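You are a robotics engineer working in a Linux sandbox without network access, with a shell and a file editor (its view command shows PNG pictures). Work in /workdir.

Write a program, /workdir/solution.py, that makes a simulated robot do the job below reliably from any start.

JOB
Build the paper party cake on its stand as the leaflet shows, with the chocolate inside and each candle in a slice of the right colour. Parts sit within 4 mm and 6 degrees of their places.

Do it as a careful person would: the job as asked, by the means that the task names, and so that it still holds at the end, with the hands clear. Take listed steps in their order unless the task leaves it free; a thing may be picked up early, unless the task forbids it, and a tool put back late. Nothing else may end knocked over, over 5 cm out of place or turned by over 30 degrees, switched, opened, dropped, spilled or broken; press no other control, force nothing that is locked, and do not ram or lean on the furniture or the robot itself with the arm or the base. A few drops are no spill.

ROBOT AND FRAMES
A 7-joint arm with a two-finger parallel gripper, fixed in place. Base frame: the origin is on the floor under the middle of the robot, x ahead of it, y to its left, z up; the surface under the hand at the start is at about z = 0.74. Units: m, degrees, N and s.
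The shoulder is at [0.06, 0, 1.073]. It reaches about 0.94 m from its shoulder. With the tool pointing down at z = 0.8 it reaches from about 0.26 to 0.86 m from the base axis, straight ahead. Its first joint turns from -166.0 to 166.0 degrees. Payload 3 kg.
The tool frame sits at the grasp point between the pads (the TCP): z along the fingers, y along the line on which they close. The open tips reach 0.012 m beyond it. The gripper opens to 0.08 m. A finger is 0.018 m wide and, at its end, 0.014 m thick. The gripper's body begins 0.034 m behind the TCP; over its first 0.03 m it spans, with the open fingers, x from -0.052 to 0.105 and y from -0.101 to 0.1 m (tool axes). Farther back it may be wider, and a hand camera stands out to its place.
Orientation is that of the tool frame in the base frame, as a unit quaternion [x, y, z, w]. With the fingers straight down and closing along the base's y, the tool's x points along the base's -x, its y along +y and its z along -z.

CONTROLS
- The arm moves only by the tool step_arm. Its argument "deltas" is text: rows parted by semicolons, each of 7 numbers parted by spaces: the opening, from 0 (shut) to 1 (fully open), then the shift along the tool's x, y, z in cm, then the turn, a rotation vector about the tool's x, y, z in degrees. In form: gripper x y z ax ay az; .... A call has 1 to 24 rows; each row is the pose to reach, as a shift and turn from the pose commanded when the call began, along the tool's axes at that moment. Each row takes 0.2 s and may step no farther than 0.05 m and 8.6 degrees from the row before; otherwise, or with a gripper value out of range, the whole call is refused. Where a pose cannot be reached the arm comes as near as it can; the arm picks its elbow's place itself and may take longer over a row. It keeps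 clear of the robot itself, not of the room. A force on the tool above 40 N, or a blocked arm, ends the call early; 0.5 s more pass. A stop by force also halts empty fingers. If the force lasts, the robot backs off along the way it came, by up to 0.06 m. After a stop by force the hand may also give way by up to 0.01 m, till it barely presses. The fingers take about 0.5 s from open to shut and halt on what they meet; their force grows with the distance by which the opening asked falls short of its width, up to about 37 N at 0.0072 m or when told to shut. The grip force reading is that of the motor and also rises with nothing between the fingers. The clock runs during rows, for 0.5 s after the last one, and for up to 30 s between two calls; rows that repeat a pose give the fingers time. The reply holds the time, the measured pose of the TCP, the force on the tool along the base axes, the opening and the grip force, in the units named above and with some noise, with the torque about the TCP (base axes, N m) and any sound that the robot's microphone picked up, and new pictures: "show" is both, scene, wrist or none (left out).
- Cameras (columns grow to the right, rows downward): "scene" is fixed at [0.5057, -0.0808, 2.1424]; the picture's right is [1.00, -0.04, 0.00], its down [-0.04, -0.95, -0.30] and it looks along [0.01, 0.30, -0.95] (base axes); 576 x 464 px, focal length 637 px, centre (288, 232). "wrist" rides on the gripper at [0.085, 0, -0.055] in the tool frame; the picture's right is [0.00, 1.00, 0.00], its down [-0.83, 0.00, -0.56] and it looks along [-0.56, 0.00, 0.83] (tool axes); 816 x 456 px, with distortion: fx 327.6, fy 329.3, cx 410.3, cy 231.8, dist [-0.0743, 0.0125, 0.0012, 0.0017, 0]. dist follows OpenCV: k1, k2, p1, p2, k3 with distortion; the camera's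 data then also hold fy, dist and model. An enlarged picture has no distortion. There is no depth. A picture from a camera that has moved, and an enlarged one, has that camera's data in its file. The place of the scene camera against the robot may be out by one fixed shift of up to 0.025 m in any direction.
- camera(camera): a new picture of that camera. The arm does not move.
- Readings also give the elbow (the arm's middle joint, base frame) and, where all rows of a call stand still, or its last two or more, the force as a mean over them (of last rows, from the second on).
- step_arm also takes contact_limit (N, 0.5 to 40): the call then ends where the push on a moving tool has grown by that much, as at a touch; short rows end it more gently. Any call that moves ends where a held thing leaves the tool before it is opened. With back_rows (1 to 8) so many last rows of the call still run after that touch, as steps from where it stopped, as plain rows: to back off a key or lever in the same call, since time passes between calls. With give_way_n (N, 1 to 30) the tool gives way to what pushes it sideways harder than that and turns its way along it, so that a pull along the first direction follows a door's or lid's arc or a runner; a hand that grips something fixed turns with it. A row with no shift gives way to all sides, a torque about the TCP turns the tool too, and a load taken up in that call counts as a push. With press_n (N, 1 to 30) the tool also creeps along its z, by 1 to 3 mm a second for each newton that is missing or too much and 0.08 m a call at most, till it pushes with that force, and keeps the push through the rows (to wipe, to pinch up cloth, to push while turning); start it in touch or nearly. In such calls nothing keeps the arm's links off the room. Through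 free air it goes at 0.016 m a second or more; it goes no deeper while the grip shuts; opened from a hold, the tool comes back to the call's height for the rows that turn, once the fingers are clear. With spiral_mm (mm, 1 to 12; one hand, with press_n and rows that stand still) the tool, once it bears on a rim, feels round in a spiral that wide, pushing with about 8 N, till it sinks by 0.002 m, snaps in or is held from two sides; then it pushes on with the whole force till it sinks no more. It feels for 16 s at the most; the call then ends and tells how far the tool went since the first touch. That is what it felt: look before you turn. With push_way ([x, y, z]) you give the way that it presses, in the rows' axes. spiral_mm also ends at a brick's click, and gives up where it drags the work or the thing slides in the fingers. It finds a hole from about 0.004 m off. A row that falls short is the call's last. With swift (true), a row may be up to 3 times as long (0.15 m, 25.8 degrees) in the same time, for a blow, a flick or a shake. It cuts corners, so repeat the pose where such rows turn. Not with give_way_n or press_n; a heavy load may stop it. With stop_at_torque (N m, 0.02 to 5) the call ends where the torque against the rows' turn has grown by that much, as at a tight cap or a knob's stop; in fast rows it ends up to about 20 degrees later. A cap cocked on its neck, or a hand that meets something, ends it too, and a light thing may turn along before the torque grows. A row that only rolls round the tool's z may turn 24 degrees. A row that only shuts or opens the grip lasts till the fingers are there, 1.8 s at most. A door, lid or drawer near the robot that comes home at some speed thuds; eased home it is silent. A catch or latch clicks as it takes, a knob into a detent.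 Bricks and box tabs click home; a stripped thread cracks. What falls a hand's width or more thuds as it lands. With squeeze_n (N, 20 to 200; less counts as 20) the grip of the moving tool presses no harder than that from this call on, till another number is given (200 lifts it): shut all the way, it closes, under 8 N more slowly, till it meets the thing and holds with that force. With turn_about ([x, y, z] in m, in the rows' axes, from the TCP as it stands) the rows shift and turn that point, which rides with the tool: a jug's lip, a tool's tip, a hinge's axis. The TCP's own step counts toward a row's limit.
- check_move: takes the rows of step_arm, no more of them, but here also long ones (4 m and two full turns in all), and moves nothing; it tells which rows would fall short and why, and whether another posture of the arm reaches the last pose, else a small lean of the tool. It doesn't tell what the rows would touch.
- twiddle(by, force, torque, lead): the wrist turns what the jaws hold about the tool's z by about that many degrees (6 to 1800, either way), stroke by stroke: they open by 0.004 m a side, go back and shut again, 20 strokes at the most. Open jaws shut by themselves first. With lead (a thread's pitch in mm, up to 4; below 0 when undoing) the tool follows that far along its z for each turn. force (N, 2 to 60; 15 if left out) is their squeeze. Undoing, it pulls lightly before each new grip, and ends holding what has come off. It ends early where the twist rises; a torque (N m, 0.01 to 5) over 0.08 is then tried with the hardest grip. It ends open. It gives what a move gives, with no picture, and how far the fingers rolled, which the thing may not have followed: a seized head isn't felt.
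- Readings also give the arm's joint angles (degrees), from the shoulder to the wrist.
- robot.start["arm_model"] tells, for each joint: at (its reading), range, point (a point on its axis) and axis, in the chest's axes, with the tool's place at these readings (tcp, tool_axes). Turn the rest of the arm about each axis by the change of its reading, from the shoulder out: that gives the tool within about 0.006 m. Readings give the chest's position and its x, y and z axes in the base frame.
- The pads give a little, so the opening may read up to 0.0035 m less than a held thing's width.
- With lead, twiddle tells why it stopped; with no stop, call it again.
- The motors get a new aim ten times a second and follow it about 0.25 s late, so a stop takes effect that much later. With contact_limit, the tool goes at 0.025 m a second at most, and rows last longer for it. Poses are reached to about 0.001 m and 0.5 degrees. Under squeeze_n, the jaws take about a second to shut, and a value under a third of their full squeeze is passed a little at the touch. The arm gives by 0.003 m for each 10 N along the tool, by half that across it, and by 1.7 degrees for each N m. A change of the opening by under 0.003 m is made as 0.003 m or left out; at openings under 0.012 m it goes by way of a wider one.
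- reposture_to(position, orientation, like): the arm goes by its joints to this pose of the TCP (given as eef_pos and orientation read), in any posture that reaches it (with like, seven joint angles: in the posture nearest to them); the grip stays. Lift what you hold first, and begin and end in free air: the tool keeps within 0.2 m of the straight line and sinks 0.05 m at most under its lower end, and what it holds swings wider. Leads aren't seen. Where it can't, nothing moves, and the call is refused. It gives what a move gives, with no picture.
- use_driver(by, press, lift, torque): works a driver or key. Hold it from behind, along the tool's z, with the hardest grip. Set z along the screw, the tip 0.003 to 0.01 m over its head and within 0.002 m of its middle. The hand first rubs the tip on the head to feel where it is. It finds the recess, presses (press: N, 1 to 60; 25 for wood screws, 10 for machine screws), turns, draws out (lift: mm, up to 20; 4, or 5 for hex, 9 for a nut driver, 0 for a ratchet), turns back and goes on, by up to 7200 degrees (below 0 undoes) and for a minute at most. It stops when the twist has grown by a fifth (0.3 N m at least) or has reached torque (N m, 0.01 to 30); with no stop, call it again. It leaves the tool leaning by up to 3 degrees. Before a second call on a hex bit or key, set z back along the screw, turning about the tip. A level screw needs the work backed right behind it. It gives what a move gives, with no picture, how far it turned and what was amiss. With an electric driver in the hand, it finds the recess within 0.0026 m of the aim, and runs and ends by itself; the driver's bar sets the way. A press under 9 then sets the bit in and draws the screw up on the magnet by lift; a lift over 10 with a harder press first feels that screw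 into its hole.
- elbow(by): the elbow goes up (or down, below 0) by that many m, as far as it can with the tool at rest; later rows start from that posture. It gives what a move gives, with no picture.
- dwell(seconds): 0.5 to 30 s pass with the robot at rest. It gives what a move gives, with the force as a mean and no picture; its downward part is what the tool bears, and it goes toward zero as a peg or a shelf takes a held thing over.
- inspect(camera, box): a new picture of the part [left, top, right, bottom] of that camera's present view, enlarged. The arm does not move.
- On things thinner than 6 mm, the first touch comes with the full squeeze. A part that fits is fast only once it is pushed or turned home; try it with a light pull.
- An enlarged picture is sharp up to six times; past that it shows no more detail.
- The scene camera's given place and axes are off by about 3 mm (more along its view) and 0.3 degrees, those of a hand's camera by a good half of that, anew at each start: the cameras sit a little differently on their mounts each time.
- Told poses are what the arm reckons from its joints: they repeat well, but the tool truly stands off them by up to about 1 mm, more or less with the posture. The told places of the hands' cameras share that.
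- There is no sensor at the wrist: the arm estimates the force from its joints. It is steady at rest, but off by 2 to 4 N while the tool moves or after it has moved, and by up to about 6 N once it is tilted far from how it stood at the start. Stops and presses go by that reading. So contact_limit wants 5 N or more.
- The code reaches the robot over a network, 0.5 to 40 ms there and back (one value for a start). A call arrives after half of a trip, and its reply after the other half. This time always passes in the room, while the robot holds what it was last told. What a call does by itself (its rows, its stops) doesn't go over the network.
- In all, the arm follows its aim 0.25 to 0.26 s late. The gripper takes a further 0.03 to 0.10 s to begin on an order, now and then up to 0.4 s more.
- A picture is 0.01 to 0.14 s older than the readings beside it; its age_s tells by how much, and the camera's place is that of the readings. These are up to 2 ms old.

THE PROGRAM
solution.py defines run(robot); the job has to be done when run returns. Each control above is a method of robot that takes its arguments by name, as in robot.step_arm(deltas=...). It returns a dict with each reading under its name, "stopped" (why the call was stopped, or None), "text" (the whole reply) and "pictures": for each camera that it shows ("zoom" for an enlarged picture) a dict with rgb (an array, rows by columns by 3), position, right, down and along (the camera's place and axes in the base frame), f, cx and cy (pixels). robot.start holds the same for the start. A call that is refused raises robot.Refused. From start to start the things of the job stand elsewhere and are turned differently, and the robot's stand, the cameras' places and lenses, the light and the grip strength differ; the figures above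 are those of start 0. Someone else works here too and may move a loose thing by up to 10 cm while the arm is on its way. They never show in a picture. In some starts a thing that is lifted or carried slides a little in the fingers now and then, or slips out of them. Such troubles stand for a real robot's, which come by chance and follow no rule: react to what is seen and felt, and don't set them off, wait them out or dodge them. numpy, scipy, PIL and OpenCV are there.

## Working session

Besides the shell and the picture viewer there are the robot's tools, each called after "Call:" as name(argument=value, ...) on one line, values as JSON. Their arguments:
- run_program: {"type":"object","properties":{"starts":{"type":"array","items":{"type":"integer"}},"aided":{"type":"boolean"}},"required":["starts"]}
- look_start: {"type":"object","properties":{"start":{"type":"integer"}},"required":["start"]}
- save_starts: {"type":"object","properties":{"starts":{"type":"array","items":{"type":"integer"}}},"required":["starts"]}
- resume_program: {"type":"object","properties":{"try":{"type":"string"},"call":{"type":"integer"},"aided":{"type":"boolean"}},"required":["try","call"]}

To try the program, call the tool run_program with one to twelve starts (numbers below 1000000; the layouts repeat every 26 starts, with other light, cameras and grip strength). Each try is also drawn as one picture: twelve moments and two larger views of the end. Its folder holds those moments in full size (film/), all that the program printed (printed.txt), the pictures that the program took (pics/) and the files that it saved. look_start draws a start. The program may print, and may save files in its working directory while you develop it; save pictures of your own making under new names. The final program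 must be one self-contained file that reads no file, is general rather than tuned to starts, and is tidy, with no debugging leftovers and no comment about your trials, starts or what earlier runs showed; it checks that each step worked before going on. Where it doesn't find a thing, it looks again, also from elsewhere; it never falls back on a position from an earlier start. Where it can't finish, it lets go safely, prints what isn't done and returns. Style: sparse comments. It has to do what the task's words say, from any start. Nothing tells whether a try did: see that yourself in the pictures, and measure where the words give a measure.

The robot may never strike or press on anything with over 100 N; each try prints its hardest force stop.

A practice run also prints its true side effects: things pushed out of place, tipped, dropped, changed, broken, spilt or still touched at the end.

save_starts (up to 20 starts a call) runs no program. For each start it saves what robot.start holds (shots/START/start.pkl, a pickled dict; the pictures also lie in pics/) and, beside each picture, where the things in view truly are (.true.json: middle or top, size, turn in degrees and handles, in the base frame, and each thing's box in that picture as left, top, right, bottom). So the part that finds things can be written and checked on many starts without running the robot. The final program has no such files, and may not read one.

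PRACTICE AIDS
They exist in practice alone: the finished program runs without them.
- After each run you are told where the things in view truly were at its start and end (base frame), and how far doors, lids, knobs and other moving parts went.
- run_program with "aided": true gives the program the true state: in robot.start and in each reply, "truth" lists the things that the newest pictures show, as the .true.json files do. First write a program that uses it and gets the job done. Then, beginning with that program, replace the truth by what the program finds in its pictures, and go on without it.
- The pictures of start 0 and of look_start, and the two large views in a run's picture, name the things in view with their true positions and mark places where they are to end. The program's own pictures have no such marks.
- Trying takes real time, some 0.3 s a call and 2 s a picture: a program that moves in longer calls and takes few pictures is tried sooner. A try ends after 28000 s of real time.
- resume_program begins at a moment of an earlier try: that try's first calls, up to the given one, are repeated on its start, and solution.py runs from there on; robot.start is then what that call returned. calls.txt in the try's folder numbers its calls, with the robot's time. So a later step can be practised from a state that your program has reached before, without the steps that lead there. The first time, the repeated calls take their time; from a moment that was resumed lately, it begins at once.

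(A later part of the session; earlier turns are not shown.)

```bash
cd /workdir && ls && wc -l src/*.py && cat src/g_job.py
```

```text
build.sh
dev
pics
runs
shots
solution.py
src
start0
   92 src/a_head.py
  100 src/b_shape.py
  187 src/c_vision.py
  167 src/d_parts.py
  229 src/e_arm.py
  293 src/f_table.py
  391 src/g_job.py
 1459 total
# ---------------------------------------------------------------- building

PITCHES = (0, 10, -10, 20, -20, 30, -30, 40, -40)
STEEP_PITCHES = (30, -30, 40, -40, 50, -50, 60, -60, 70, 80)
GAP_TO_TAKE, GAP_TO_LEAVE = 10 * MM, 6 * MM
SEATED = 1.3 * MM

# on the host, at an offset in its frame, turned by yaw against the stand or by any multiple of period more
Seat = namedtuple('Seat', 'host offset yaw period')


def grasp_at(x, y, z, across, pitch, back=0):
    return pose(np.array([x, y, z]) * MM) @ turn('z', across - 90) @ pose((back * MM, 0, 0)) @ DOWN @ turn('y', pitch)


def grasps(kind, stretched=False):
    """Poses of the tool in the part's frame, each with the width that it holds and a cost.
    Stretched ones lean far and hold with the very fingertips."""
    for (n, (x, y, across, width)), (m, tip), flip, pitch in itertools.product(
            enumerate(kind.grips), enumerate(kind.tips), (0, 180) if kind.period == 360 else (0,),
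            STEEP_PITCHES if stretched else PITCHES):
        cost = 3 * (n > 0) + 1.5 * m + (abs(pitch) / 20) ** 1.5 + (pitch < 0) * abs(pitch) / 20
        shifts = [(0, 0)]
        if stretched and kind.give:
            shifts += [(6, 0)] + [(13, 0), (13, 8), (13, -8)] * (kind is SLICE and n == 0)
        for back, skew in shifts:
            grasp = grasp_at(x, y, tip + np.abs(flat(pitch)[:2]) @ (12, 9), across + flip + skew, pitch, back * np.sign(pitch))
            yield grasp, width * MM, cost + back / 3 + abs(skew) / 4


def lying_grasps(kind):
    """Grasps of a lying stick with a corner of the fingertips, slanting so that it can be stood up."""
    for pitch in (45, -45, 55, -55, 65, -65):
        cos, sin, _ = flat(abs(pitch))
        z = (25 if kind is STAR else 36) + 12 * cos - 9 * sin
        yield grasp_at(0, 0, z, 0, pitch, (12 * sin + 9 * cos - 2.5) * np.sign(pitch)), 7 * MM, (pitch < 0) + abs(pitch) / 20


def spins(period):
    return np.array([turn('z', a) for a in range(0, 360, period or 6)])


def tip_height(grasp, width):
    return apply(grasp, finger_skin(width))[:, 2].min()


class Builder(Table):
    lost_at = None

    def built(self):
        return [part for part in self.parts if part.seat]

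    def place_of(self, seat):
        return pose(apply(level(seat.host.T), seat.offset), self.stand.T[:3, :3]) @ turn('z', seat.yaw)

    def seats(self, part):
        """The free places for this part in the cake."""
        kind = part.kind
        if kind is SLICE:
            seats = [Seat(self.stand, tuple(flat(bay) * BAY_RADIUS), bay, kind.period) for bay in BAYS[part.colour]]
        else:
            under, height = STACK[kind]
            seats = [Seat(host, (0, 0, height * MM), 0, kind.period) for host in [self.stand] + self.built()
                     if host.kind is under and (kind is not CANDLE or host.colour == CANDLE_GOES_IN[part.colour])]
        return [seat for seat in seats if seat not in [other.seat for other in self.parts]]

    def sockets(self, part):
        """Where a stick can stand for a while: the star in a slice until its turn has come, else in a free holder."""
        if not part.kind.housed:
            return []
        if not self.seats(part):
            return [Seat(host, (0, 0, STACK[CANDLE][1] * MM), host.seat.yaw, 180) for host in self.built() if host.kind is SLICE]
        taken = [holder for other in self.things() if other in self.parts for holder in self.holders_at(other.T)]
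        return [Seat(thing, (0, 0, 0), 0, 0) for thing in self.fixtures if thing.kind is HOLDER and thing not in taken]

    def waysides(self, part):
        """Clear places on the mat where the part can be set down to be taken anew."""
        places = cuboid(np.arange(-0.33, 0.34, 0.015), np.arange(-0.17, 0.075, 0.015), [0])
        poses = np.array([self.mat.T @ pose(place) for place in places])
        relief, size = self.relief(part), norm(part.kind.shape.corners[:, :2], axis=1).max()
        cost = 10 * np.abs(norm(poses[:, :2, 3], axis=1) - 0.55)
        for radius in np.arange(0, size + 0.065, 5 * MM):
            taken = relief.room(poses, ring(radius, MM, 48))[Relief.WIDE] < 0
            cost[taken] += np.inf if radius < size + 5 * MM else 1
        return [Seat(self.mat, tuple(places[k]), 0, 0) for k in np.argsort(cost)[:40:5] if np.isfinite(cost[k])]

    def heights(self, kind, seat, grasp, width):
        """How far over the seat the part first meets it, and how far over it the fingers must let go."""
        if seat.host is self.mat:
            return 0.0, 0.0
        return kind.entry, max(kind.rim + 1.2 * MM - tip_height(grasp, width), 0.0)

    def hindrance(self, relief, poses, opening, point):
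        """Awkwardness, and more where something stands between the camera and the point (in the tool's frame)."""
        blind = relief.room(poses, np.linspace(point, self.arm.mount[:3, 3], 25)[2:])[Relief.TIGHT] < 0
        return self.awkwardness(relief, poses, opening) + 5 * blind + np.abs(self.arm.posture(poses)[2]) / 300

    def best_landing(self, relief, kind, grasp, width, seats):
        """The least awkward seat for a part held like that: cost, seat and the tool's pose."""
        best = (np.inf, None, None)
        for seat in seats:
            rise = self.heights(kind, seat, grasp, width)[1]
            poses = shifted(self.place_of(seat), UP * rise) @ spins(seat.period) @ grasp
            cost = self.hindrance(relief, poses, width + GAP_TO_LEAVE, apply(inv(grasp), UP * (kind.rim + 3 * MM)))
            if cost.min() < best[0]:
                best = (cost.min(), seat, poses[cost.argmin()])
        return best

    def plans(self, part, stretched=False, without=None):
        """The ways to take the part; one that serves for a seat costs less than one that needs a stop."""
        relief, kind = self.relief(part, without), part.kind
        lying = kind.housed and tilt(part.T) > 45
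        seats = self.seats(part) or self.sockets(part)
        for grasp, width, cost in lying_grasps(kind) if lying else grasps(kind, stretched):
            turned = spins(kind.period) @ grasp
            cost += self.hindrance(relief, part.T @ turned, width + GAP_TO_TAKE, apply(inv(grasp), UP * kind.height / 2))
            if np.isfinite(cost.min()):
                landing = self.best_landing(relief, kind, grasp, width, seats)[0]
                yield cost.min() + min(landing, 30), part, turned[cost.argmin()], width

    def choose(self, parts):
        """The best grasp on any of the parts, or on the star where that stands in the way."""
        star = next(part for part in self.parts if part.kind is STAR)
        for stretched in (False, True):
            plans = [plan for part in parts for plan in self.plans(part, stretched)]
            if not plans and star.T is not None and not self.seats(star) and not star.seat and self.sockets(star):
                if any(next(self.plans(part, wide, star), None) for part in parts for wide in (False, True)):
                    plans = list(self.plans(star))
            if plans:
                return min(plans, key=lambda plan: plan[0])
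        raise Setback(f'no way to take the {parts[0]}')

    # -- looking closely

    def close_up(self, *point_sets, margin=8 * MM):
        points = np.vstack(point_sets)
        return self.arm.look(np.vstack([points + margin * axis for axis in np.vstack([np.eye(3), -np.eye(3)])]))

    def forget(self, part):
        self.lost_at, part.T, part.seat = part.T[:3, 3], None, None

    def sight(self, part):
        """Sets a loose part's pose by a close picture."""
        view = self.close_up(part.corners)
        blockers = self.blockers(part, *self.holders_at(part.T) * (part.shape is part.kind.housed))
        spread = doubt((2, 2, 1), (3, 3, 3) if askew(part.T) else (0.5, 0.5, 3))
        T, share = fit(part.shape, view, part.T, spread, blockers, reaches=(4, 3, 2, 1.2, 0.7, 0.5))
        if share < 0.5:
            self.forget(part)
            raise Setback(f'the {part} is not where it was')
        part.T = T

    def sight_held(self, view):
        """Finds how the part sits in the fingers; it is squashed a little, and may have slid or swung."""
        kind, tool, blockers = self.held.kind, view.tool, self.blockers()
        give = 1 - kind.give * self.arm.state['grip_force'] / self.width
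        squash = inv(self.in_hand) @ np.diag([1, give, 1, 1]) @ self.in_hand
        swing = 1 if kind is CHOCOLATE else 4

        def refine(T, reaches=(3, 2, 1.2, 0.7, 0.5)):
            spread = doubt((2, 1, 2), (1, swing, 2), tool, T[:3, 3] - tool[:3, 3])
            return fit(kind.shape, view, T, spread, blockers, reaches)

        expected = tool @ self.in_hand @ squash
        T, share = max(refine(expected, (0.7, 0.5, 0.5)), refine(expected), key=lambda result: result[1])
        if share < 0.8:
            guesses = [tool @ turn('y', a * swing) @ self.in_hand @ squash for a in range(-7, 8)]
            guesses = search(kind.shape, view, guesses, 16 * MM, 0.8 * MM, blockers, tool[:3, [0, 2]].T)
            T, share = max([(T, share + 0.04), *map(refine, guesses[:5])], key=lambda result: result[1])
        if share < 0.55:
            raise Setback(f'the {self.held} is not seen in the fingers')
        self.in_hand = inv(tool) @ T @ inv(squash)
        view.hand += kind.shape.solids_at(T)

    def sight_cake(self, view, host=None):
        """Sets the poses of the stand and all on it as this picture shows them."""
        things = [self.stand] + self.built()
        whole = Shape()
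        for thing in things:
            whole.join(thing.kind.shape, inv(self.stand.T) @ thing.T)
        T, share = fit(whole, view, self.stand.T, doubt((1.5, 1.5, 1), (0.1, 0.1, 0.5)), self.blockers(*things))
        if share > 0.4:
            change = level(T) @ inv(self.stand.T)
            for thing in things:
                thing.T = change @ thing.T
        if host not in (None, self.stand, self.mat):
            T, share = fit(host.kind.shape, view, host.T, doubt((0.7, 0.7, 0.3), (0.2, 0.2, 1.5)), self.blockers(host),
                           reaches=(1.5, 1, 0.7, 0.5))
            if share > 0.5:
                host.T = T

    # -- taking and setting down

    def clear_of(self, part, tool):
        """The pose from which the open fingers come down on the part."""
        way = unit(UP - tool[:3, 1] * tool[2, 1])
        rise = (part.corners @ way).max() - (apply(tool, finger_skin(WIDEST)) @ way).min() + 10 * MM
        return shifted(tool, way * rise)

    def take(self, parts):
        arm = self.arm
        _, part, grasp, width = self.choose(parts)
        self.travel(self.clear_of(part, part.T @ grasp))
        arm.open_to(width + GAP_TO_TAKE)
        self.sight(part)
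        if not np.isfinite(self.awkwardness(self.relief(part), (part.T @ grasp)[None], width + GAP_TO_LEAVE)[0]):
            raise Setback(f'the {part} has to be taken another way')
        above = self.clear_of(part, part.T @ grasp)
        try:
            arm.move(above)
            for _ in range(3):
                if arm.move(part.T @ grasp, contact_limit=TOUCH):
                    if apart(part.T @ grasp, arm.pose) > 2 * MM:
                        raise Obstacle(f'something is in the way at the {part}')
                    arm.move(shifted(arm.pose, UP * 1.2 * MM))
                    break
                self.sight(part)
                if apart(part.T @ grasp, arm.pose) < 1 * MM:
                    break
            self.in_hand = inv(arm.pose) @ part.T
            (arm.pinch if part.kind.give else arm.clasp)(width)
            if not arm.holds:
                raise Setback(f'the {part} was not gripped')
        except Setback:
            arm.open_to(width + GAP_TO_TAKE)
            arm.move(above)
            raise
        self.held, self.width, part.shape = part, width, part.kind.shape
        self.run_path(arm.between(arm.aim, shifted(arm.aim, UP * 20 * MM), 5 * MM))

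    def over(self, seat, gap):
        """The tool's pose that holds the part so far over its seat, turned as little as need be."""
        T = self.place_of(seat)
        yaw = heading(level(inv(T) @ self.arm.pose @ self.in_hand)[:2, 0])
        return shifted(T @ turn('z', yaw - wrap(yaw, seat.period) if seat.period else yaw), UP * gap) @ inv(self.in_hand)

    def line_up(self, seat, gap):
        """Brings the held part over its seat, by pictures that show both."""
        arm, kind = self.arm, self.held.kind
        for attempt in range(5):
            around = apply(self.place_of(seat), ring(45, kind.rim / MM, 8) * MM)
            view = self.close_up(apply(arm.pose @ self.in_hand, kind.shape.corners), around, margin=4 * MM)
            self.sight_held(view)
            self.sight_cake(view, seat.host)
            goal = self.over(seat, gap)
            miss = difference(arm.pose @ self.in_hand, goal @ self.in_hand)
            if attempt and np.hypot(*miss[:2]) < (0.4 + 0.1 * attempt) * MM and norm(miss[3:]) < np.radians(1):
                return
            if not np.isfinite(self.awkwardness(self.relief(), goal[None], self.width)[0]):
                raise Setback(f'the {self.held} has turned in the fingers')
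            above = shifted(goal, UP * 4 * MM)
            if arm.follow(arm.between(arm.aim, above) + [above, goal, goal], contact_limit=TOUCH + 2):
                raise Setback(f'the {self.held} met something over its seat')

    def lower(self, seat, rise):
        """Lowers the part until it bears; returns how far over its seat it then is."""
        arm, kind = self.arm, self.held.kind
        for push in (TOUCH, 10):
            arm.move(self.over(seat, rise or -(0.3 * push - 0.8) * MM), 5 * MM, contact_limit=push)
            view = self.close_up(apply(arm.pose @ self.in_hand, kind.shape.corners), margin=15 * MM)
            self.sight_held(view)
            self.sight_cake(view)
            miss = (arm.pose @ self.in_hand - self.place_of(seat))[:3, 3] - UP * rise
            if miss[2] < SEATED or norm(miss[:2]) > 1 * MM:
                break
        return miss[2]

    def put(self, *choices):
        """Sets the held part down at the first of these kinds of place that it can be brought to."""
        arm, part = self.arm, self.held
        grasp, relief = inv(self.in_hand), self.relief()
        for places in choices:
            _, seat, tool = self.best_landing(relief, part.kind, grasp, self.width, places(part))
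            if seat:
                break
        else:
            raise Setback(f'no way to set the {part} down')
        entry, rise = self.heights(part.kind, seat, grasp, self.width)
        self.travel(shifted(tool, UP * (entry - rise + 15 * MM)))
        self.line_up(seat, entry + (6 if part.kind.housed else 3) * MM)
        if self.lower(seat, rise) > SEATED:
            self.run_path(arm.between(arm.aim, self.over(seat, entry + 8 * MM), 10 * MM))
            raise Setback(f'the {part} did not go home')
        part.T = shifted(arm.pose @ self.in_hand, -UP * rise)
        self.let_go(part)
        self.check(part, seat)

    def let_go(self, part):
        self.held = None
        self.arm.open_to(self.width + GAP_TO_LEAVE)
        self.arm.move(self.clear_of(part, self.arm.aim), 10 * MM)

    def drop_off(self):
        """Lets go as low as can be over a clear place, where the part can't be set down by sight."""
        arm, part = self.arm, self.held
        load = np.vstack([finger_skin(self.width + GAP_TO_TAKE), apply(self.in_hand, part.kind.skin)])
        for seat, yaw in itertools.product(self.waysides(part), range(0, 360, 60)):
            tool = self.place_of(seat) @ turn('z', yaw) @ DOWN
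            tool = shifted(tool, UP * (self.mat.T[2, 3] - apply(tool, load)[:, 2].min() + 1 * MM))
            if np.isfinite(self.awkwardness(self.relief(), tool[None], self.width + GAP_TO_TAKE)[0]):
                self.travel(shifted(tool, UP * 30 * MM))
                arm.move(tool, contact_limit=TOUCH)
                part.T = arm.pose @ self.in_hand
                self.let_go(part)
                self.forget(part)
                return

    def check(self, part, seat):
        """Sees whether the part sits where it was put."""
        kind, final = part.kind, seat in self.seats(part)
        inside = kind is CHOCOLATE and final
        if inside:
            self.view_from_near(part.T[:3, 3], 0.18, 0, 85)
        view = self.close_up(part.corners, margin=15 * MM)
        self.sight_cake(view)
        blockers = self.blockers(part, *[seat.host] * inside)
        home = level(pose((*part.T[:2, 3], self.place_of(seat)[2, 3]), part.T[:3, :3]))
        home, fair = fit(kind.shape, view, home, doubt((2, 2, 0.15), (0.1, 0.1, 2)), blockers, reaches=(4, 3, 2, 1.2, 0.7, 0.5))
        T, share = fit(kind.shape, view, part.T, doubt((1.5, 1.5, 1.5), (3, 3, 2)), blockers)
        if max(fair, share) < 0.5:
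            self.forget(part)
            raise Setback(f'the {part} is not where it was put')
        part.T = T if share > fair + 0.1 and T[2, 3] > home[2, 3] else home
        if final:
            if not self.sits(part, seat) and not inside:
                raise Setback(f'the {part} sits badly')
            part.seat = seat

    def sits(self, part, seat):
        miss = inv(self.place_of(seat)) @ part.T
        yaw = wrap(heading(miss[:2, 0]), seat.period) if seat.period else 0
        return norm(miss[:3, 3]) < 3 * MM and np.hypot(tilt(miss), yaw) < 5

    # -- the whole job

    def recover(self, setback):
        """Looks for what was lost, and for all loose parts if something stood where nothing was expected."""
        arm = self.arm
        if self.held and not arm.holds:
            self.held.T = arm.pose @ self.in_hand
            self.held.T[2, 3] = self.mat.T[2, 3]
            self.forget(self.held)
            self.held = None
            arm.open_to(self.width + GAP_TO_LEAVE)
        if not self.held:
            for part in self.parts:
                if isinstance(setback, Obstacle) and not part.seat and part.shape is not part.kind.housed:
                    part.T = None
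            self.survey(self.lost_at)

    def do_step(self, parts):
        setback, in_a_row = None, 0
        for _ in range(8 + 4 * len(parts)):
            todo = [part for part in parts if not part.seat]
            if not todo:
                return
            try:
                if setback:
                    if self.held and self.arm.holds and in_a_row > 2:
                        self.drop_off()
                    self.recover(setback)
                if not self.held:
                    if not (seen := [part for part in todo if part.T is not None]):
                        raise Setback(f'the {todo[0]} was not found')
                    self.take(seen)
                self.put(self.seats, self.sockets, self.waysides)
                setback, in_a_row = None, 0
            except Setback as reason:
                print(f'Trying again: {reason}.')
                setback, in_a_row = reason, in_a_row + 1
                if in_a_row > 6:
                    break
        if not all(part.seat for part in parts):
            raise Stuck(str(setback or f'the {parts[0]} could not be placed'))

    def build(self):
        self.get_bearings()
        for kind, colour, _ in STEPS:
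            self.do_step([part for part in self.parts if (part.kind, part.colour) == (kind, colour)])
        self.view_from_near(self.stand.T[:3, 3] + UP * 0.06, 0.3, 0, 50)


def run(robot):
    builder = Builder(Arm(robot))
    try:
        builder.build()
    except (Stuck, Setback, robot.Refused) as reason:
        print(f'Stopped: {reason}.')
    for part in builder.parts:
        if not part.seat:
            print(f'Not done: the {part} is not in its place.')
```

```bash
cd /workdir && cat src/a_head.py src/d_parts.py src/e_arm.py
```

```text
"""Builds the paper party cake on its stand, step by step as the leaflet shows."""
import itertools
from collections import namedtuple

import cv2
import numpy as np
from numpy.linalg import inv, norm
from scipy import ndimage
from scipy.spatial import ConvexHull
from scipy.spatial.transform import Rotation

MM = 1e-3
UP = np.array([0.0, 0.0, 1.0])


# ---------------------------------------------------------------- poses

def pose(p=(0, 0, 0), R=None):
    T = np.eye(4)
    T[:3, 3] = p
    if R is not None:
        T[:3, :3] = R
    return T


def turn(axis, degrees):
    c, s = np.cos(np.radians(degrees)), np.sin(np.radians(degrees))
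    i, j = {'x': (1, 2), 'y': (2, 0), 'z': (0, 1)}[axis]
    T = np.eye(4)
    T[i, i], T[i, j], T[j, i], T[j, j] = c, -s, s, c
    return T


def apply(T, points):
    return np.asarray(points) @ T[:3, :3].T + T[:3, 3]


def shifted(T, by):
    return pose(T[:3, 3] + by, T[:3, :3])


def rotvec(R):
    return Rotation.from_matrix(R[:3, :3]).as_rotvec()


def rotmat(v):
    return cv2.Rodrigues(np.asarray(v, float))[0]


def difference(A, B):
    """The shift and the turn (base axes) that take A to B."""
    return np.r_[B[:3, 3] - A[:3, 3], rotvec(B @ inv(A))]


def nudged(T, step):
    return pose(T[:3, 3] + step[:3], rotmat(step[3:]) @ T[:3, :3])


def unit(v):
    return v / np.maximum(norm(v, axis=-1, keepdims=True), 1e-12)


def wrap(angle, period=360.0):
    return (angle + period / 2) % period - period / 2


def heading(v):
    return np.degrees(np.arctan2(v[1], v[0]))


def flat(degrees):
    return np.array([np.cos(np.radians(degrees)), np.sin(np.radians(degrees)), 0.0])


def tilt(T):
    return np.degrees(np.arccos(np.clip(T[2, 2], -1, 1)))


def askew(T):
    """Whether none of its axes stands upright."""
    return np.abs(T[2, :3]).max() < np.cos(np.radians(4))


def level(T):
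    """The nearest upright pose."""
    return pose(T[:3, 3]) @ turn('z', np.degrees(np.arctan2(T[1, 0] - T[0, 1], T[0, 0] + T[1, 1])))


def apart(A, B):
    return norm(A[:3, 3] - B[:3, 3])


# ---------------------------------------------------------------- the kit (mm)

def stand_shape():
    shape = Shape().circle(81, 6, 120, inside=1).circle(81, -4, 120, 0.5, inside=1)
    section = ((0, 4.5), (-1, 0), (1, 0), (-1, 2.5), (1, 2.5))
    rib = Shape().solid([(x, y, z) for x in (32, 77) for y, z in section])
    for y, z in section[:3]:
        rib.line((34, y, z), (72, y, z), 0.5, 2.7)
    for k in range(6):
        shape.join(rib, turn('z', 60 * k))
    return shape.drum((81, -4), (81, 0)).drum((81, -36), (81, 6), hides=False)


def slice_shape():
    """A wedge with its origin under the hole and x pointing outward."""
    corners = [(12.56, 36.56), (-29.5, 12.27), (-29.5, -12.27), (12.56, -36.56)]
    shape = Shape().circle(3.7, 38, 24, inside=-1)
    for z, weight, inside in ((38, 1, 0), (0, 0.4, 0), (14.7, 0.4, 1), (20.1, 0.4, -1)):
        shape.circle(75.5, z, 36, weight, -53.5, 28.96, inside)
        for a, b in zip(corners, corners[1:]):
            shape.line((*a, z), (*b, z), weight, 2, inside)
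    for a in corners:
        shape.line((*a, 0), (*a, 38), 0.5)
    arc = [75.5 * flat(a)[:2] - (53.5, 0) for a in np.linspace(-28.96, 28.96, 9)]
    return shape.solid([(*a, z) for a in arc + corners[1:3] for z in (0, 38)])


def box_shape():
    shape = Shape().circle(29, 44, 72).circle(25.9, 43, 72, inside=-1).cone(29, 9.5, 29, 44, 16)
    shape.circle(29, 9.5, 60, 0.5).circle(29, 15.9, 60, 0.5)
    return shape.drum((29, 9.5), (29, 42.5)).drum((23, 0), (23, 9.5)).drum((29, 42), (29, 44), hides=False)


def chocolate_shape():
    profile = ((13.7, 0), (13.9, 10.8), (11.7, 14.6), (2.4, 19.2))
    shape = Shape(smooth=True).cone(*profile[0], *profile[1], 10).cone(*profile[1], *profile[2], 4)
    shape.cone(*profile[2], *profile[3], 5)
    for r, z in profile:
        shape.circle(r, z, 48, 0.7)
    return shape.drum(*profile)


def lid_shape():
    shape = Shape().circle(29, 14, 72).circle(29, 5.9, 72, 0.5).cone(29, 5.9, 29, 14, 4)
    shape.cone(3.46, 15, 3.46, 22.7, 6).circle(3.46, 15, 16, 0.5).circle(1.94, 24, 10, 0.3)
    return shape.drum((29, 5.9), (29, 14), (28, 15)).drum((3.46, 15), (3.46, 22.7), (1.94, 24)).drum((25, 0), (25, 6))


def top_shape():
    shape = Shape().circle(18, 24, 60).circle(3.8, 24, 24, inside=-1).circle(18, 0, 48, 0.5).cone(18, 0, 18, 24, 12)
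    return shape.drum((18, 0), (18, 24))


def stick_shape(height):
    shape = Shape().cone(3.47, 1.3, 3.47, height, int(height / 2)).circle(3.47, 1.3, 24).circle(1.94, 0, 16)
    return shape.drum((1.94, 0), (3.47, 1.3), (3.47, height))


def candle_shape():
    shape = stick_shape(52.1).circle(3.47, 52.1, 16).cone(1, 52.6, 3, 56.7, 3).cone(3, 56.7, 0.4, 66, 6)
    return shape.drum((1, 52.1), (3, 56.7), (0.4, 66))


def star_shape():
    """The star lies in the plane of x and z."""
    shape = stick_shape(42)
    points = np.array([(8.53 if k % 2 else 19) * flat(90 + 36 * k)[[0, 2, 1]] + (0, 0, 50.2) for k in range(10)])
    half = np.array([0, 3.6, 0])
    shape.loop(points - half).loop(points + half)
    for k, point in enumerate(points):
        shape.line(point - half, point + half, 0.5)
        if k % 2 == 0:
            shape.solid([p + h for p in (points[k - 1], point, points[k + 1], points.mean(0)) for h in (half, -half)])
    return shape


def holder_shape():
    square = np.array([(-1, -1, 0), (1, -1, 0), (1, 1, 0), (-1, 1, 0)])
    shape = Shape().loop(square * 11 + UP * 14, 0.5).loop(square * 11, 0.3)
    return shape.solid(cuboid((-11, 11), (-11, 11), (0, 14)))


def leaflet_shape():
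    """An A3 board with its lower edge along x, leaning back toward y."""
    rise = flat(60)[[2, 0, 1]]
    left, right = np.array([(-210, 0, 8), (210, 0, 8)])
    shape = Shape().loop([left, right, right + rise * 297, left + rise * 297], step=6, inside=1)
    for low in range(0, 297, 9):
        face = [side + rise * up for side in (left, right) for up in (low, low + 9)]
        shape.solid(face + [(p[0], 170, 0) for p in face], hides=False)
    return shape


class Kind:
    """period: the turn after which it looks the same (0 if round)
    grips: middle (x, y), heading of the closing line, width
    tips: heights of the fingertips over its foot, the best first
    entry, rim: how far over its seat it first meets the cake, and how high the cake then stands round it
    give: how far it is squashed by each newton of grip; housed: its shape with the holder in which it stands
    falls: the turns by which it may have fallen over
    """

    def __init__(self, name, shape, period=0, grips=(), tips=(), entry=0, rim=0, give=0, housed=None, falls=()):
        self.name, self.shape, self.period, self.grips, self.tips = name, shape, period, grips, tips
        self.entry, self.rim, self.give, self.housed, self.falls = entry * MM, rim * MM, give * MM, housed, falls
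        self.height = shape.corners[:, 2].max()
        self.skin = np.vstack([skin_of(hull, 6 * MM) for hull in shape.hulls]) if grips else None


ON_ITS_SIDE = [turn('x', 90)]
STAND = Kind('stand', stand_shape(), 60)
HOLDER = Kind('holder', holder_shape(), 90)
LEAFLET = Kind('leaflet', leaflet_shape(), 360)
MAT = Kind('mat', Shape().solid(cuboid((-390, 390), (-215, 115), (-9, 0)), hides=False), 360)
OTHER_WORK = Kind('other work', Shape().solid(cuboid((490, 700), (-20, 400), (-9, 120)), hides=False), 360)
SLICE = Kind('slice', slice_shape(), 360, [(-3.75, 0, 0, 51.4), (-3.3, -9.1, 120, 63.3), (-3.3, 9.1, 60, 63.3)],
             (20, 28), 38, 6, 0.135)
BOX = Kind('round tier box', box_shape(), 0, [(0, 0, 0, 58)], (24, 34), 10, 10, 0.03, falls=ON_ITS_SIDE)
CHOCOLATE = Kind('chocolate', chocolate_shape(), 0, [(0, 0, 0, 28)], (6,), 31, 31)
LID = Kind('lid', lid_shape(), 0, [(0, 0, 0, 58)], (8.5, 10.5), 5.9, 5.9, 0.1)
TOP = Kind('top tier', top_shape(), 0, [(0, 0, 0, 36)], (7, 14), 9, 0, 0.045, falls=ON_ITS_SIDE)
STAR = Kind('star', star_shape(), 180, [(0, 0, 90, 7.2)], (41,), 14, 14, 0, star_shape().join(HOLDER.shape),
            ON_ITS_SIDE)
CANDLE = Kind('candle', candle_shape(), 0, [(0, 0, 0, 7)], (32, 40), 14, 14, 0, candle_shape().join(HOLDER.shape),
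              ON_ITS_SIDE)

STEPS = ((SLICE, 'pink', 3), (SLICE, 'brown', 3), (BOX, 'teal', 1), (CHOCOLATE, 'gold', 1), (LID, 'white', 1),
         (TOP, 'pink', 1), (STAR, 'gold', 1), (CANDLE, 'blue', 3), (CANDLE, 'gold', 3))
BAYS = dict(pink=(270, 30, 150), brown=(90, 210, 330))
BAY_RADIUS = 54.3 * MM
CANDLE_GOES_IN = dict(blue='pink', gold='brown')
STACK = {BOX: (STAND, 28), CHOCOLATE: (BOX, 13), LID: (BOX, 38.1), TOP: (LID, 15), STAR: (TOP, 10),
         CANDLE: (SLICE, 24)}
PLATE = 36 * MM  # the stand's floor over the mat
MAT_THICKNESS = 9 * MM
TABLE_HEIGHT = 0.74

# ranges of hue, saturation and value, and the size of a patch (mm)
COLOURS = dict(pink=((-35, 12), (0.2, 0.62), (0.3, 9), 36), brown=((5, 32), (0.45, 1), (0.08, 0.68), 50),
               teal=((140, 185), (0.36, 1), (0.42, 9), 50), gold=((36, 66), (0.62, 1), (0.2, 9), 14),
               white=((-60, 300), (0, 0.2), (0.7, 9), 50), blue=((190, 235), (0.4, 1), (0.12, 9), 14),
               pale=((62, 175), (0.04, 0.24), (0.6, 9), 150), mat=((130, 195), (0.14, 0.6), (0.12, 0.7), 0))
STAND_TINT = np.array([0.96, 1.07, 0.97])
MAT_VALUE = 0.45


def colour_masks(view, gains=1.0):
    """For each named colour, where the picture shows it; the mat sets the brightness."""
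    rgb = cv2.GaussianBlur(view.rgb, (0, 0), 0.7) * gains / 255
    h, s, v = np.moveaxis(cv2.cvtColor(rgb.astype(np.float32), cv2.COLOR_RGB2HSV), 2, 0)
    h = (h + 60) % 360 - 60
    mat = (h > 130) & (h < 195) & (s > 0.14) & (v > 0.15) & view.valid
    v = v * (MAT_VALUE / np.median(v[mat]) if mat.mean() > 0.02 else 1)
    return {name: np.all([view.valid] + [(c >= low) & (c <= high) for c, (low, high) in zip((h, s, v), ranges[:3])], 0)
            for name, ranges in COLOURS.items()}


def spots(view, mask, frame, reach, size, least):
    """Places on the frame's level, within reach (x, y), where the mask covers a patch of that size; best first."""
    x, y = (np.arange(-r, r, 2 * MM) for r in reach)
    grid = apply(frame, np.stack([*np.meshgrid(x, y), np.zeros((len(y), len(x)))], -1))
    cover = lookup(mask.astype(np.float32), view.project(grid), cv2.BORDER_CONSTANT)
    cover = cv2.GaussianBlur(cover, (0, 0), size / 7)
    peaks = (cover > least) & (cover == ndimage.maximum_filter(cover, int(size / 2) | 1))
    return list(grid[peaks][np.argsort(-cover[peaks])])


# ---------------------------------------------------------------- hand and arm

DOWN = pose(R=np.diag([-1.0, 1.0, -1.0]))  # fingers down, camera looking along x
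WIDEST = 80 * MM
SQUEEZE = 20
LIGHTEST_GRIP, FIRMEST_GRIP = 2.4, 5.5
PINCH_GIVE = 0.3 * MM  # of jaws and paper together, for each newton
TOUCH = 6
MOST_CALLS = 2500

FINGER = Shape().solid(cuboid((-9, 9), (0, 14), (-6, 12))).solid(
    [*cuboid((-9, 9), (2, 15), [-6]), *cuboid((-11, 11), (10, 26), (-24, -34))])
PALM = Shape().solid([*cuboid((-20, 20), (-98, 98), [-34]), *cuboid((-27, 27), (-102, 102), [-55]),
                      *cuboid((-33, 33), (-103, 103), [-100])]).solid(cuboid((-53, -20), (-15, 15), (-84, -41)))
FINGER_SKIN = np.vstack([skin_of(hull, step * MM) for hull, step in zip(FINGER.hulls, (3.5, 6))])
BODY_SKIN = np.vstack([skin_of(hull, 9 * MM) for hull in PALM.hulls] + [
    skin_of(cuboid(*sides), step) * MM for *sides, step in (
        ((70, 106), (-16, 16), (-82, -43), 9), ((30, 75), (-12, 12), (-105, -65), 12),
        ((-52, 52), (-90, 90), (-165, -100), 30), ((-55, 55), (-55, 55), (-290, -165), 40))])
WRIST_SKIN = skin_of(cuboid((-150, -30), (-80, 80), (-265, -150)), 18) * MM  # x points away from the forearm


class Setback(Exception):
    """A step went wrong and can be tried again."""


class Obstacle(Setback):
    """The hand met something where nothing was expected."""


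class Stuck(Exception):
    """The job can't go on."""


def jaws(opening):
    return [turn('z', side) @ pose((0, opening / 2, 0)) for side in (0, 180)]


def finger_skin(opening):
    return np.vstack([apply(jaw, FINGER_SKIN) for jaw in jaws(opening)])


class Arm:
    def __init__(self, robot):
        self.robot, self.state, self.calls = robot, robot.start, 0
        self.aim, self.grip, self.gripped = self.pose, 1.0, None
        self.lens = robot.start['pictures']['wrist']
        self.mount, self.fix = inv(self.pose) @ View(self.lens).T, np.eye(4)
        model = robot.start['arm_model']
        _, shoulder, _, elbow, wrist, _, _ = np.array(model['point'])
        self.shoulder = shoulder + robot.start['chest position']
        self.upper, self.fore = norm(elbow - shoulder), norm(wrist - elbow)
        self.kink = np.arccos(unit(wrist - elbow) @ model['axis'][4])
        self.length = (model['tcp'] - wrist) @ model['axis'][6]
        self.offset = np.sqrt(((model['tcp'] - wrist) ** 2).sum() - self.length ** 2)
        self.twist_middle, self.twist_span = np.mean(model['range'][6]), np.ptp(model['range'][6]) / 2

    @property
    def pose(self):
        return pose(self.state['eef_pos'], Rotation.from_quat(self.state['orientation']).as_matrix())

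    @property
    def opening(self):
        return self.state['opening']

    @property
    def holds(self):
        return self.gripped is not None and self.opening > self.gripped - 2.5 * MM and self.state['grip_force'] > 0.9

    def call(self, name, **arguments):
        self.calls += 1
        if self.calls > MOST_CALLS:
            raise Stuck('too many attempts')
        reply = getattr(self.robot, name)(**arguments)
        if 'eef_pos' in reply:
            self.state = reply
        return reply

    def posture(self, poses):
        """With the elbow up: the reach to spare (m), the wrist's bend, and its twist from the middle of its range."""
        z = poses[:, :3, 2]
        hub = poses[:, :3, 3] - self.length * z - self.shoulder
        forearm = unit(hub * (1, 1, 0)) - 0.4 * UP
        for _ in range(4):
            side = unit(forearm - z * (forearm * z).sum(1, keepdims=True))
            wrist = hub - self.offset * side
            far = norm(wrist, axis=1, keepdims=True)
            fold = np.arccos(np.clip((self.fore ** 2 + far ** 2 - self.upper ** 2) / (2 * self.fore * far), -1, 1))
            slope = np.arcsin(wrist[:, 2:] / far) - fold - self.kink
            forearm = unit(wrist * (1, 1, 0)) * np.cos(slope) + UP * np.sin(slope)
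        twist = heading([-(side * poses[:, :3, 0]).sum(1), (side * poses[:, :3, 1]).sum(1)])
        bend = np.degrees(np.arccos(np.clip((forearm * z).sum(1), -1, 1)))
        return self.upper + self.fore - far[:, 0], bend, wrap(twist - self.twist_middle)

    def strain(self, poses, slack=0.0):
        """A cost for each pose, infinite where the arm can't take it."""
        spare, bend, twist = self.posture(poses)
        play = self.twist_span - np.abs(twist)
        cost = np.clip(1 - spare / 0.025, 0, 1) * 3 + np.clip(1 - bend / 35, 0, 1) * 4 + np.clip(1 - play / 45, 0, 1) * 3
        cost += 4 * (spare < 0.005)
        able = (spare > 0.001 - 0.002 * slack) & (spare < 0.44) & (bend > 12 - 4 * slack) & (play > 16 - 8 * slack)
        return np.where(able, cost, np.inf)

    def unfold(self, T):
        """Place, lean and heading, the last counted the way that the wrist can turn."""
        axis = np.cross(-UP, T[:3, 2])
        lean = unit(axis) * np.arctan2(norm(axis), -T[2, 2])
        facing = heading(-rotmat(-lean) @ T[:3, 0])
        near = heading(T[:3, 3] - self.shoulder) - self.twist_middle - self.posture(T[None])[2][0]
        return np.r_[T[:3, 3], lean, np.radians(near + wrap(facing - near))]

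    def between(self, A, B, step=0.03):
        a, b = self.unfold(A), self.unfold(B)
        turned = np.degrees(norm(b[3:6] - a[3:6]) + abs(b[6] - a[6]))
        n = int(max(apart(A, B) / step, turned / 7)) + 1
        return [pose(c[:3], rotmat(c[3:6])) @ turn('z', np.degrees(c[6])) @ DOWN for c in np.linspace(a, b, n + 1)[1:]]

    def follow(self, path, **options):
        """Runs through the poses; returns why it was stopped, if it was."""
        while path:
            part = path[:20]
            rows = [(self.grip, *(100 * T[:3, 3]), *np.degrees(rotvec(T))) for T in inv(self.aim) @ np.array(part)]
            deltas = ';'.join(' '.join(f'{value:.4f}' for value in row) for row in rows)
            stopped = self.call('step_arm', deltas=deltas, squeeze_n=SQUEEZE, **options)['stopped']
            short = stopped or apart(part[-1], self.pose) > 5 * MM
            self.aim = self.pose if short else nudged(part[-1], 0.4 * difference(part[-1], self.pose))
            if self.gripped is not None and not self.holds:
                raise Setback('the part slipped out of the fingers')
            if not short:
                path = path[20:]
            elif 'left the tool' in str(stopped):  # a light grip may be taken for a lost one
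                k = max(int(np.argmin([norm(difference(self.aim, T) * (1, 1, 1, 0.2, 0.2, 0.2)) for T in part])), 1)
                path = self.between(self.aim, path[k]) + path[k + 1:] if k < len(path) else []
            else:
                return stopped or 'fell short'
        return None

    def move(self, T, step=0.02, **options):
        return self.follow(self.between(self.aim, T, step) + [T], **options)

    def open_to(self, width):
        self.grip, self.gripped = float(np.clip(width / WIDEST, 0, 1)), None
        self.follow([self.aim] * 2)

    def pinch(self, width):
        """Grips a paper part lightly. The jaws crush what stands a millimetre in their way, so the touch is
        left to their shortest stroke, which runs a little past the opening asked."""
        least, more = width + 1.3 * MM, 0.5 * MM
        for _ in range(9):
            self.open_to(least + more + 4 * MM)
            self.open_to(least + more)
            start = self.opening
            if start < least:
                more += 0.3 * MM
                continue
            for stroke in (2.05 * MM, 2.4 * MM):
                if self.opening > start - 0.8 * MM and self.state['grip_force'] < 1:
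                    self.open_to(start - stroke)
            if self.state['grip_force'] > LIGHTEST_GRIP:
                self.gripped = self.opening
                return
            least, more = start - (FIRMEST_GRIP - self.state['grip_force']) * PINCH_GIVE, 0.5 * MM

    def clasp(self, width):
        """Grips a firm part with the least steady squeeze."""
        self.open_to(0)
        if width - 4 * MM < self.opening < width + 2 * MM:
            self.gripped = self.opening

    def raise_elbow(self):
        across = np.cross(UP, unit((self.pose[:3, 3] - self.length * self.pose[:3, 2] - self.shoulder) * (1, 1, 0)))
        if abs((self.state['elbow'] - self.shoulder) @ across) > 0.06:
            self.call('elbow', by=0.2)
            self.aim = self.pose

    def look(self, points=None):
        """A picture of the hand's camera, enlarged about the points if any are given."""
        size = np.array(self.lens['rgb'].shape[1::-1])
        share = 1.0
        if points is not None:
            c = apply(inv(self.pose @ self.mount @ self.fix), points)
            xy = np.clip(c[:, :2] / np.maximum(c[:, 2:], 0.02), -1.5, 1.5)
            xy = xy * np.polyval([*self.lens['dist'][1::-1], 1], (xy ** 2).sum(1, keepdims=True))
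            pixels = np.clip(xy * (self.lens['f'], self.lens['fy']) + (self.lens['cx'], self.lens['cy']), 0, size)
            share = max((np.ptp(pixels, axis=0) / size).max() + 0.04, 1 / 6)
        if share < 0.9:
            half = share * size / 2
            middle = np.clip((pixels.min(0) + pixels.max(0)) / 2, half, size - half)
            box = [int(value) for value in (*(middle - half), *(middle + half))]
            view = View(self.call('inspect', camera='wrist', box=box)['pictures']['zoom'])
        else:
            view = View(self.call('camera', camera='wrist')['pictures']['wrist'])
        view.tool = pose(self.pose[:3, 3], (view.T @ inv(self.mount))[:3, :3])
        view.T = view.tool @ self.mount @ self.fix
        solids = PALM.solids_at(view.tool) + [s for jaw in jaws(self.opening) for s in FINGER.solids_at(view.tool @ jaw)]
        view.hand = [planes - (0, 0, 0, 1.2 * MM) for planes in solids]
        return view

    def facing(self, point, distance, bearing, slope):
        """The tool's pose from which the camera looks at the point, down by slope degrees."""
        T = turn('z', bearing) @ DOWN @ turn('y', slope - np.degrees(np.arcsin(self.mount[2, 2])))
        camera = T @ self.mount
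        return shifted(T, point - camera[:3, 2] * distance - camera[:3, 3])


class Relief:
    """The heights of all that stands on the table, widened by a tight, a fair and a wide margin."""
    TIGHT, FAIR, WIDE = range(3)
    CORNER = np.array([-0.7, -0.45, 0.0])

    def __init__(self, mat, hulls):
        self.frame = shifted(inv(mat), -self.CORNER)
        heights = np.full((1000, 1400), -MAT_THICKNESS, np.float32)
        for hull in sorted((apply(self.frame, hull) for hull in hulls), key=lambda hull: hull[:, 2].max()):
            outline = cv2.convexHull((hull[:, :2] / MM * 16).astype(np.int32))
            cv2.fillConvexPoly(heights, outline, float(hull[:, 2].max()), shift=4)
        self.maps = []
        for size in (3, 7, 11):
            heights = cv2.dilate(heights, cv2.getStructuringElement(cv2.MORPH_ELLIPSE, (size, size)))
            self.maps.append(heights)

    def room(self, poses, points):
        """For each margin and pose, the least height of the points over the relief."""
        M = (self.frame @ poses).astype(np.float32)
        x, y, z = np.moveaxis(M[:, :3, :3] @ points.T.astype(np.float32) + M[:, :3, 3:], 1, 0)
        cells = np.clip(y / MM + 0.5, 0, 999).astype(int) * 1400 + np.clip(x / MM + 0.5, 0, 1399).astype(int)
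        return np.array([(z - heights.take(cells)).min(1) for heights in self.maps])
```

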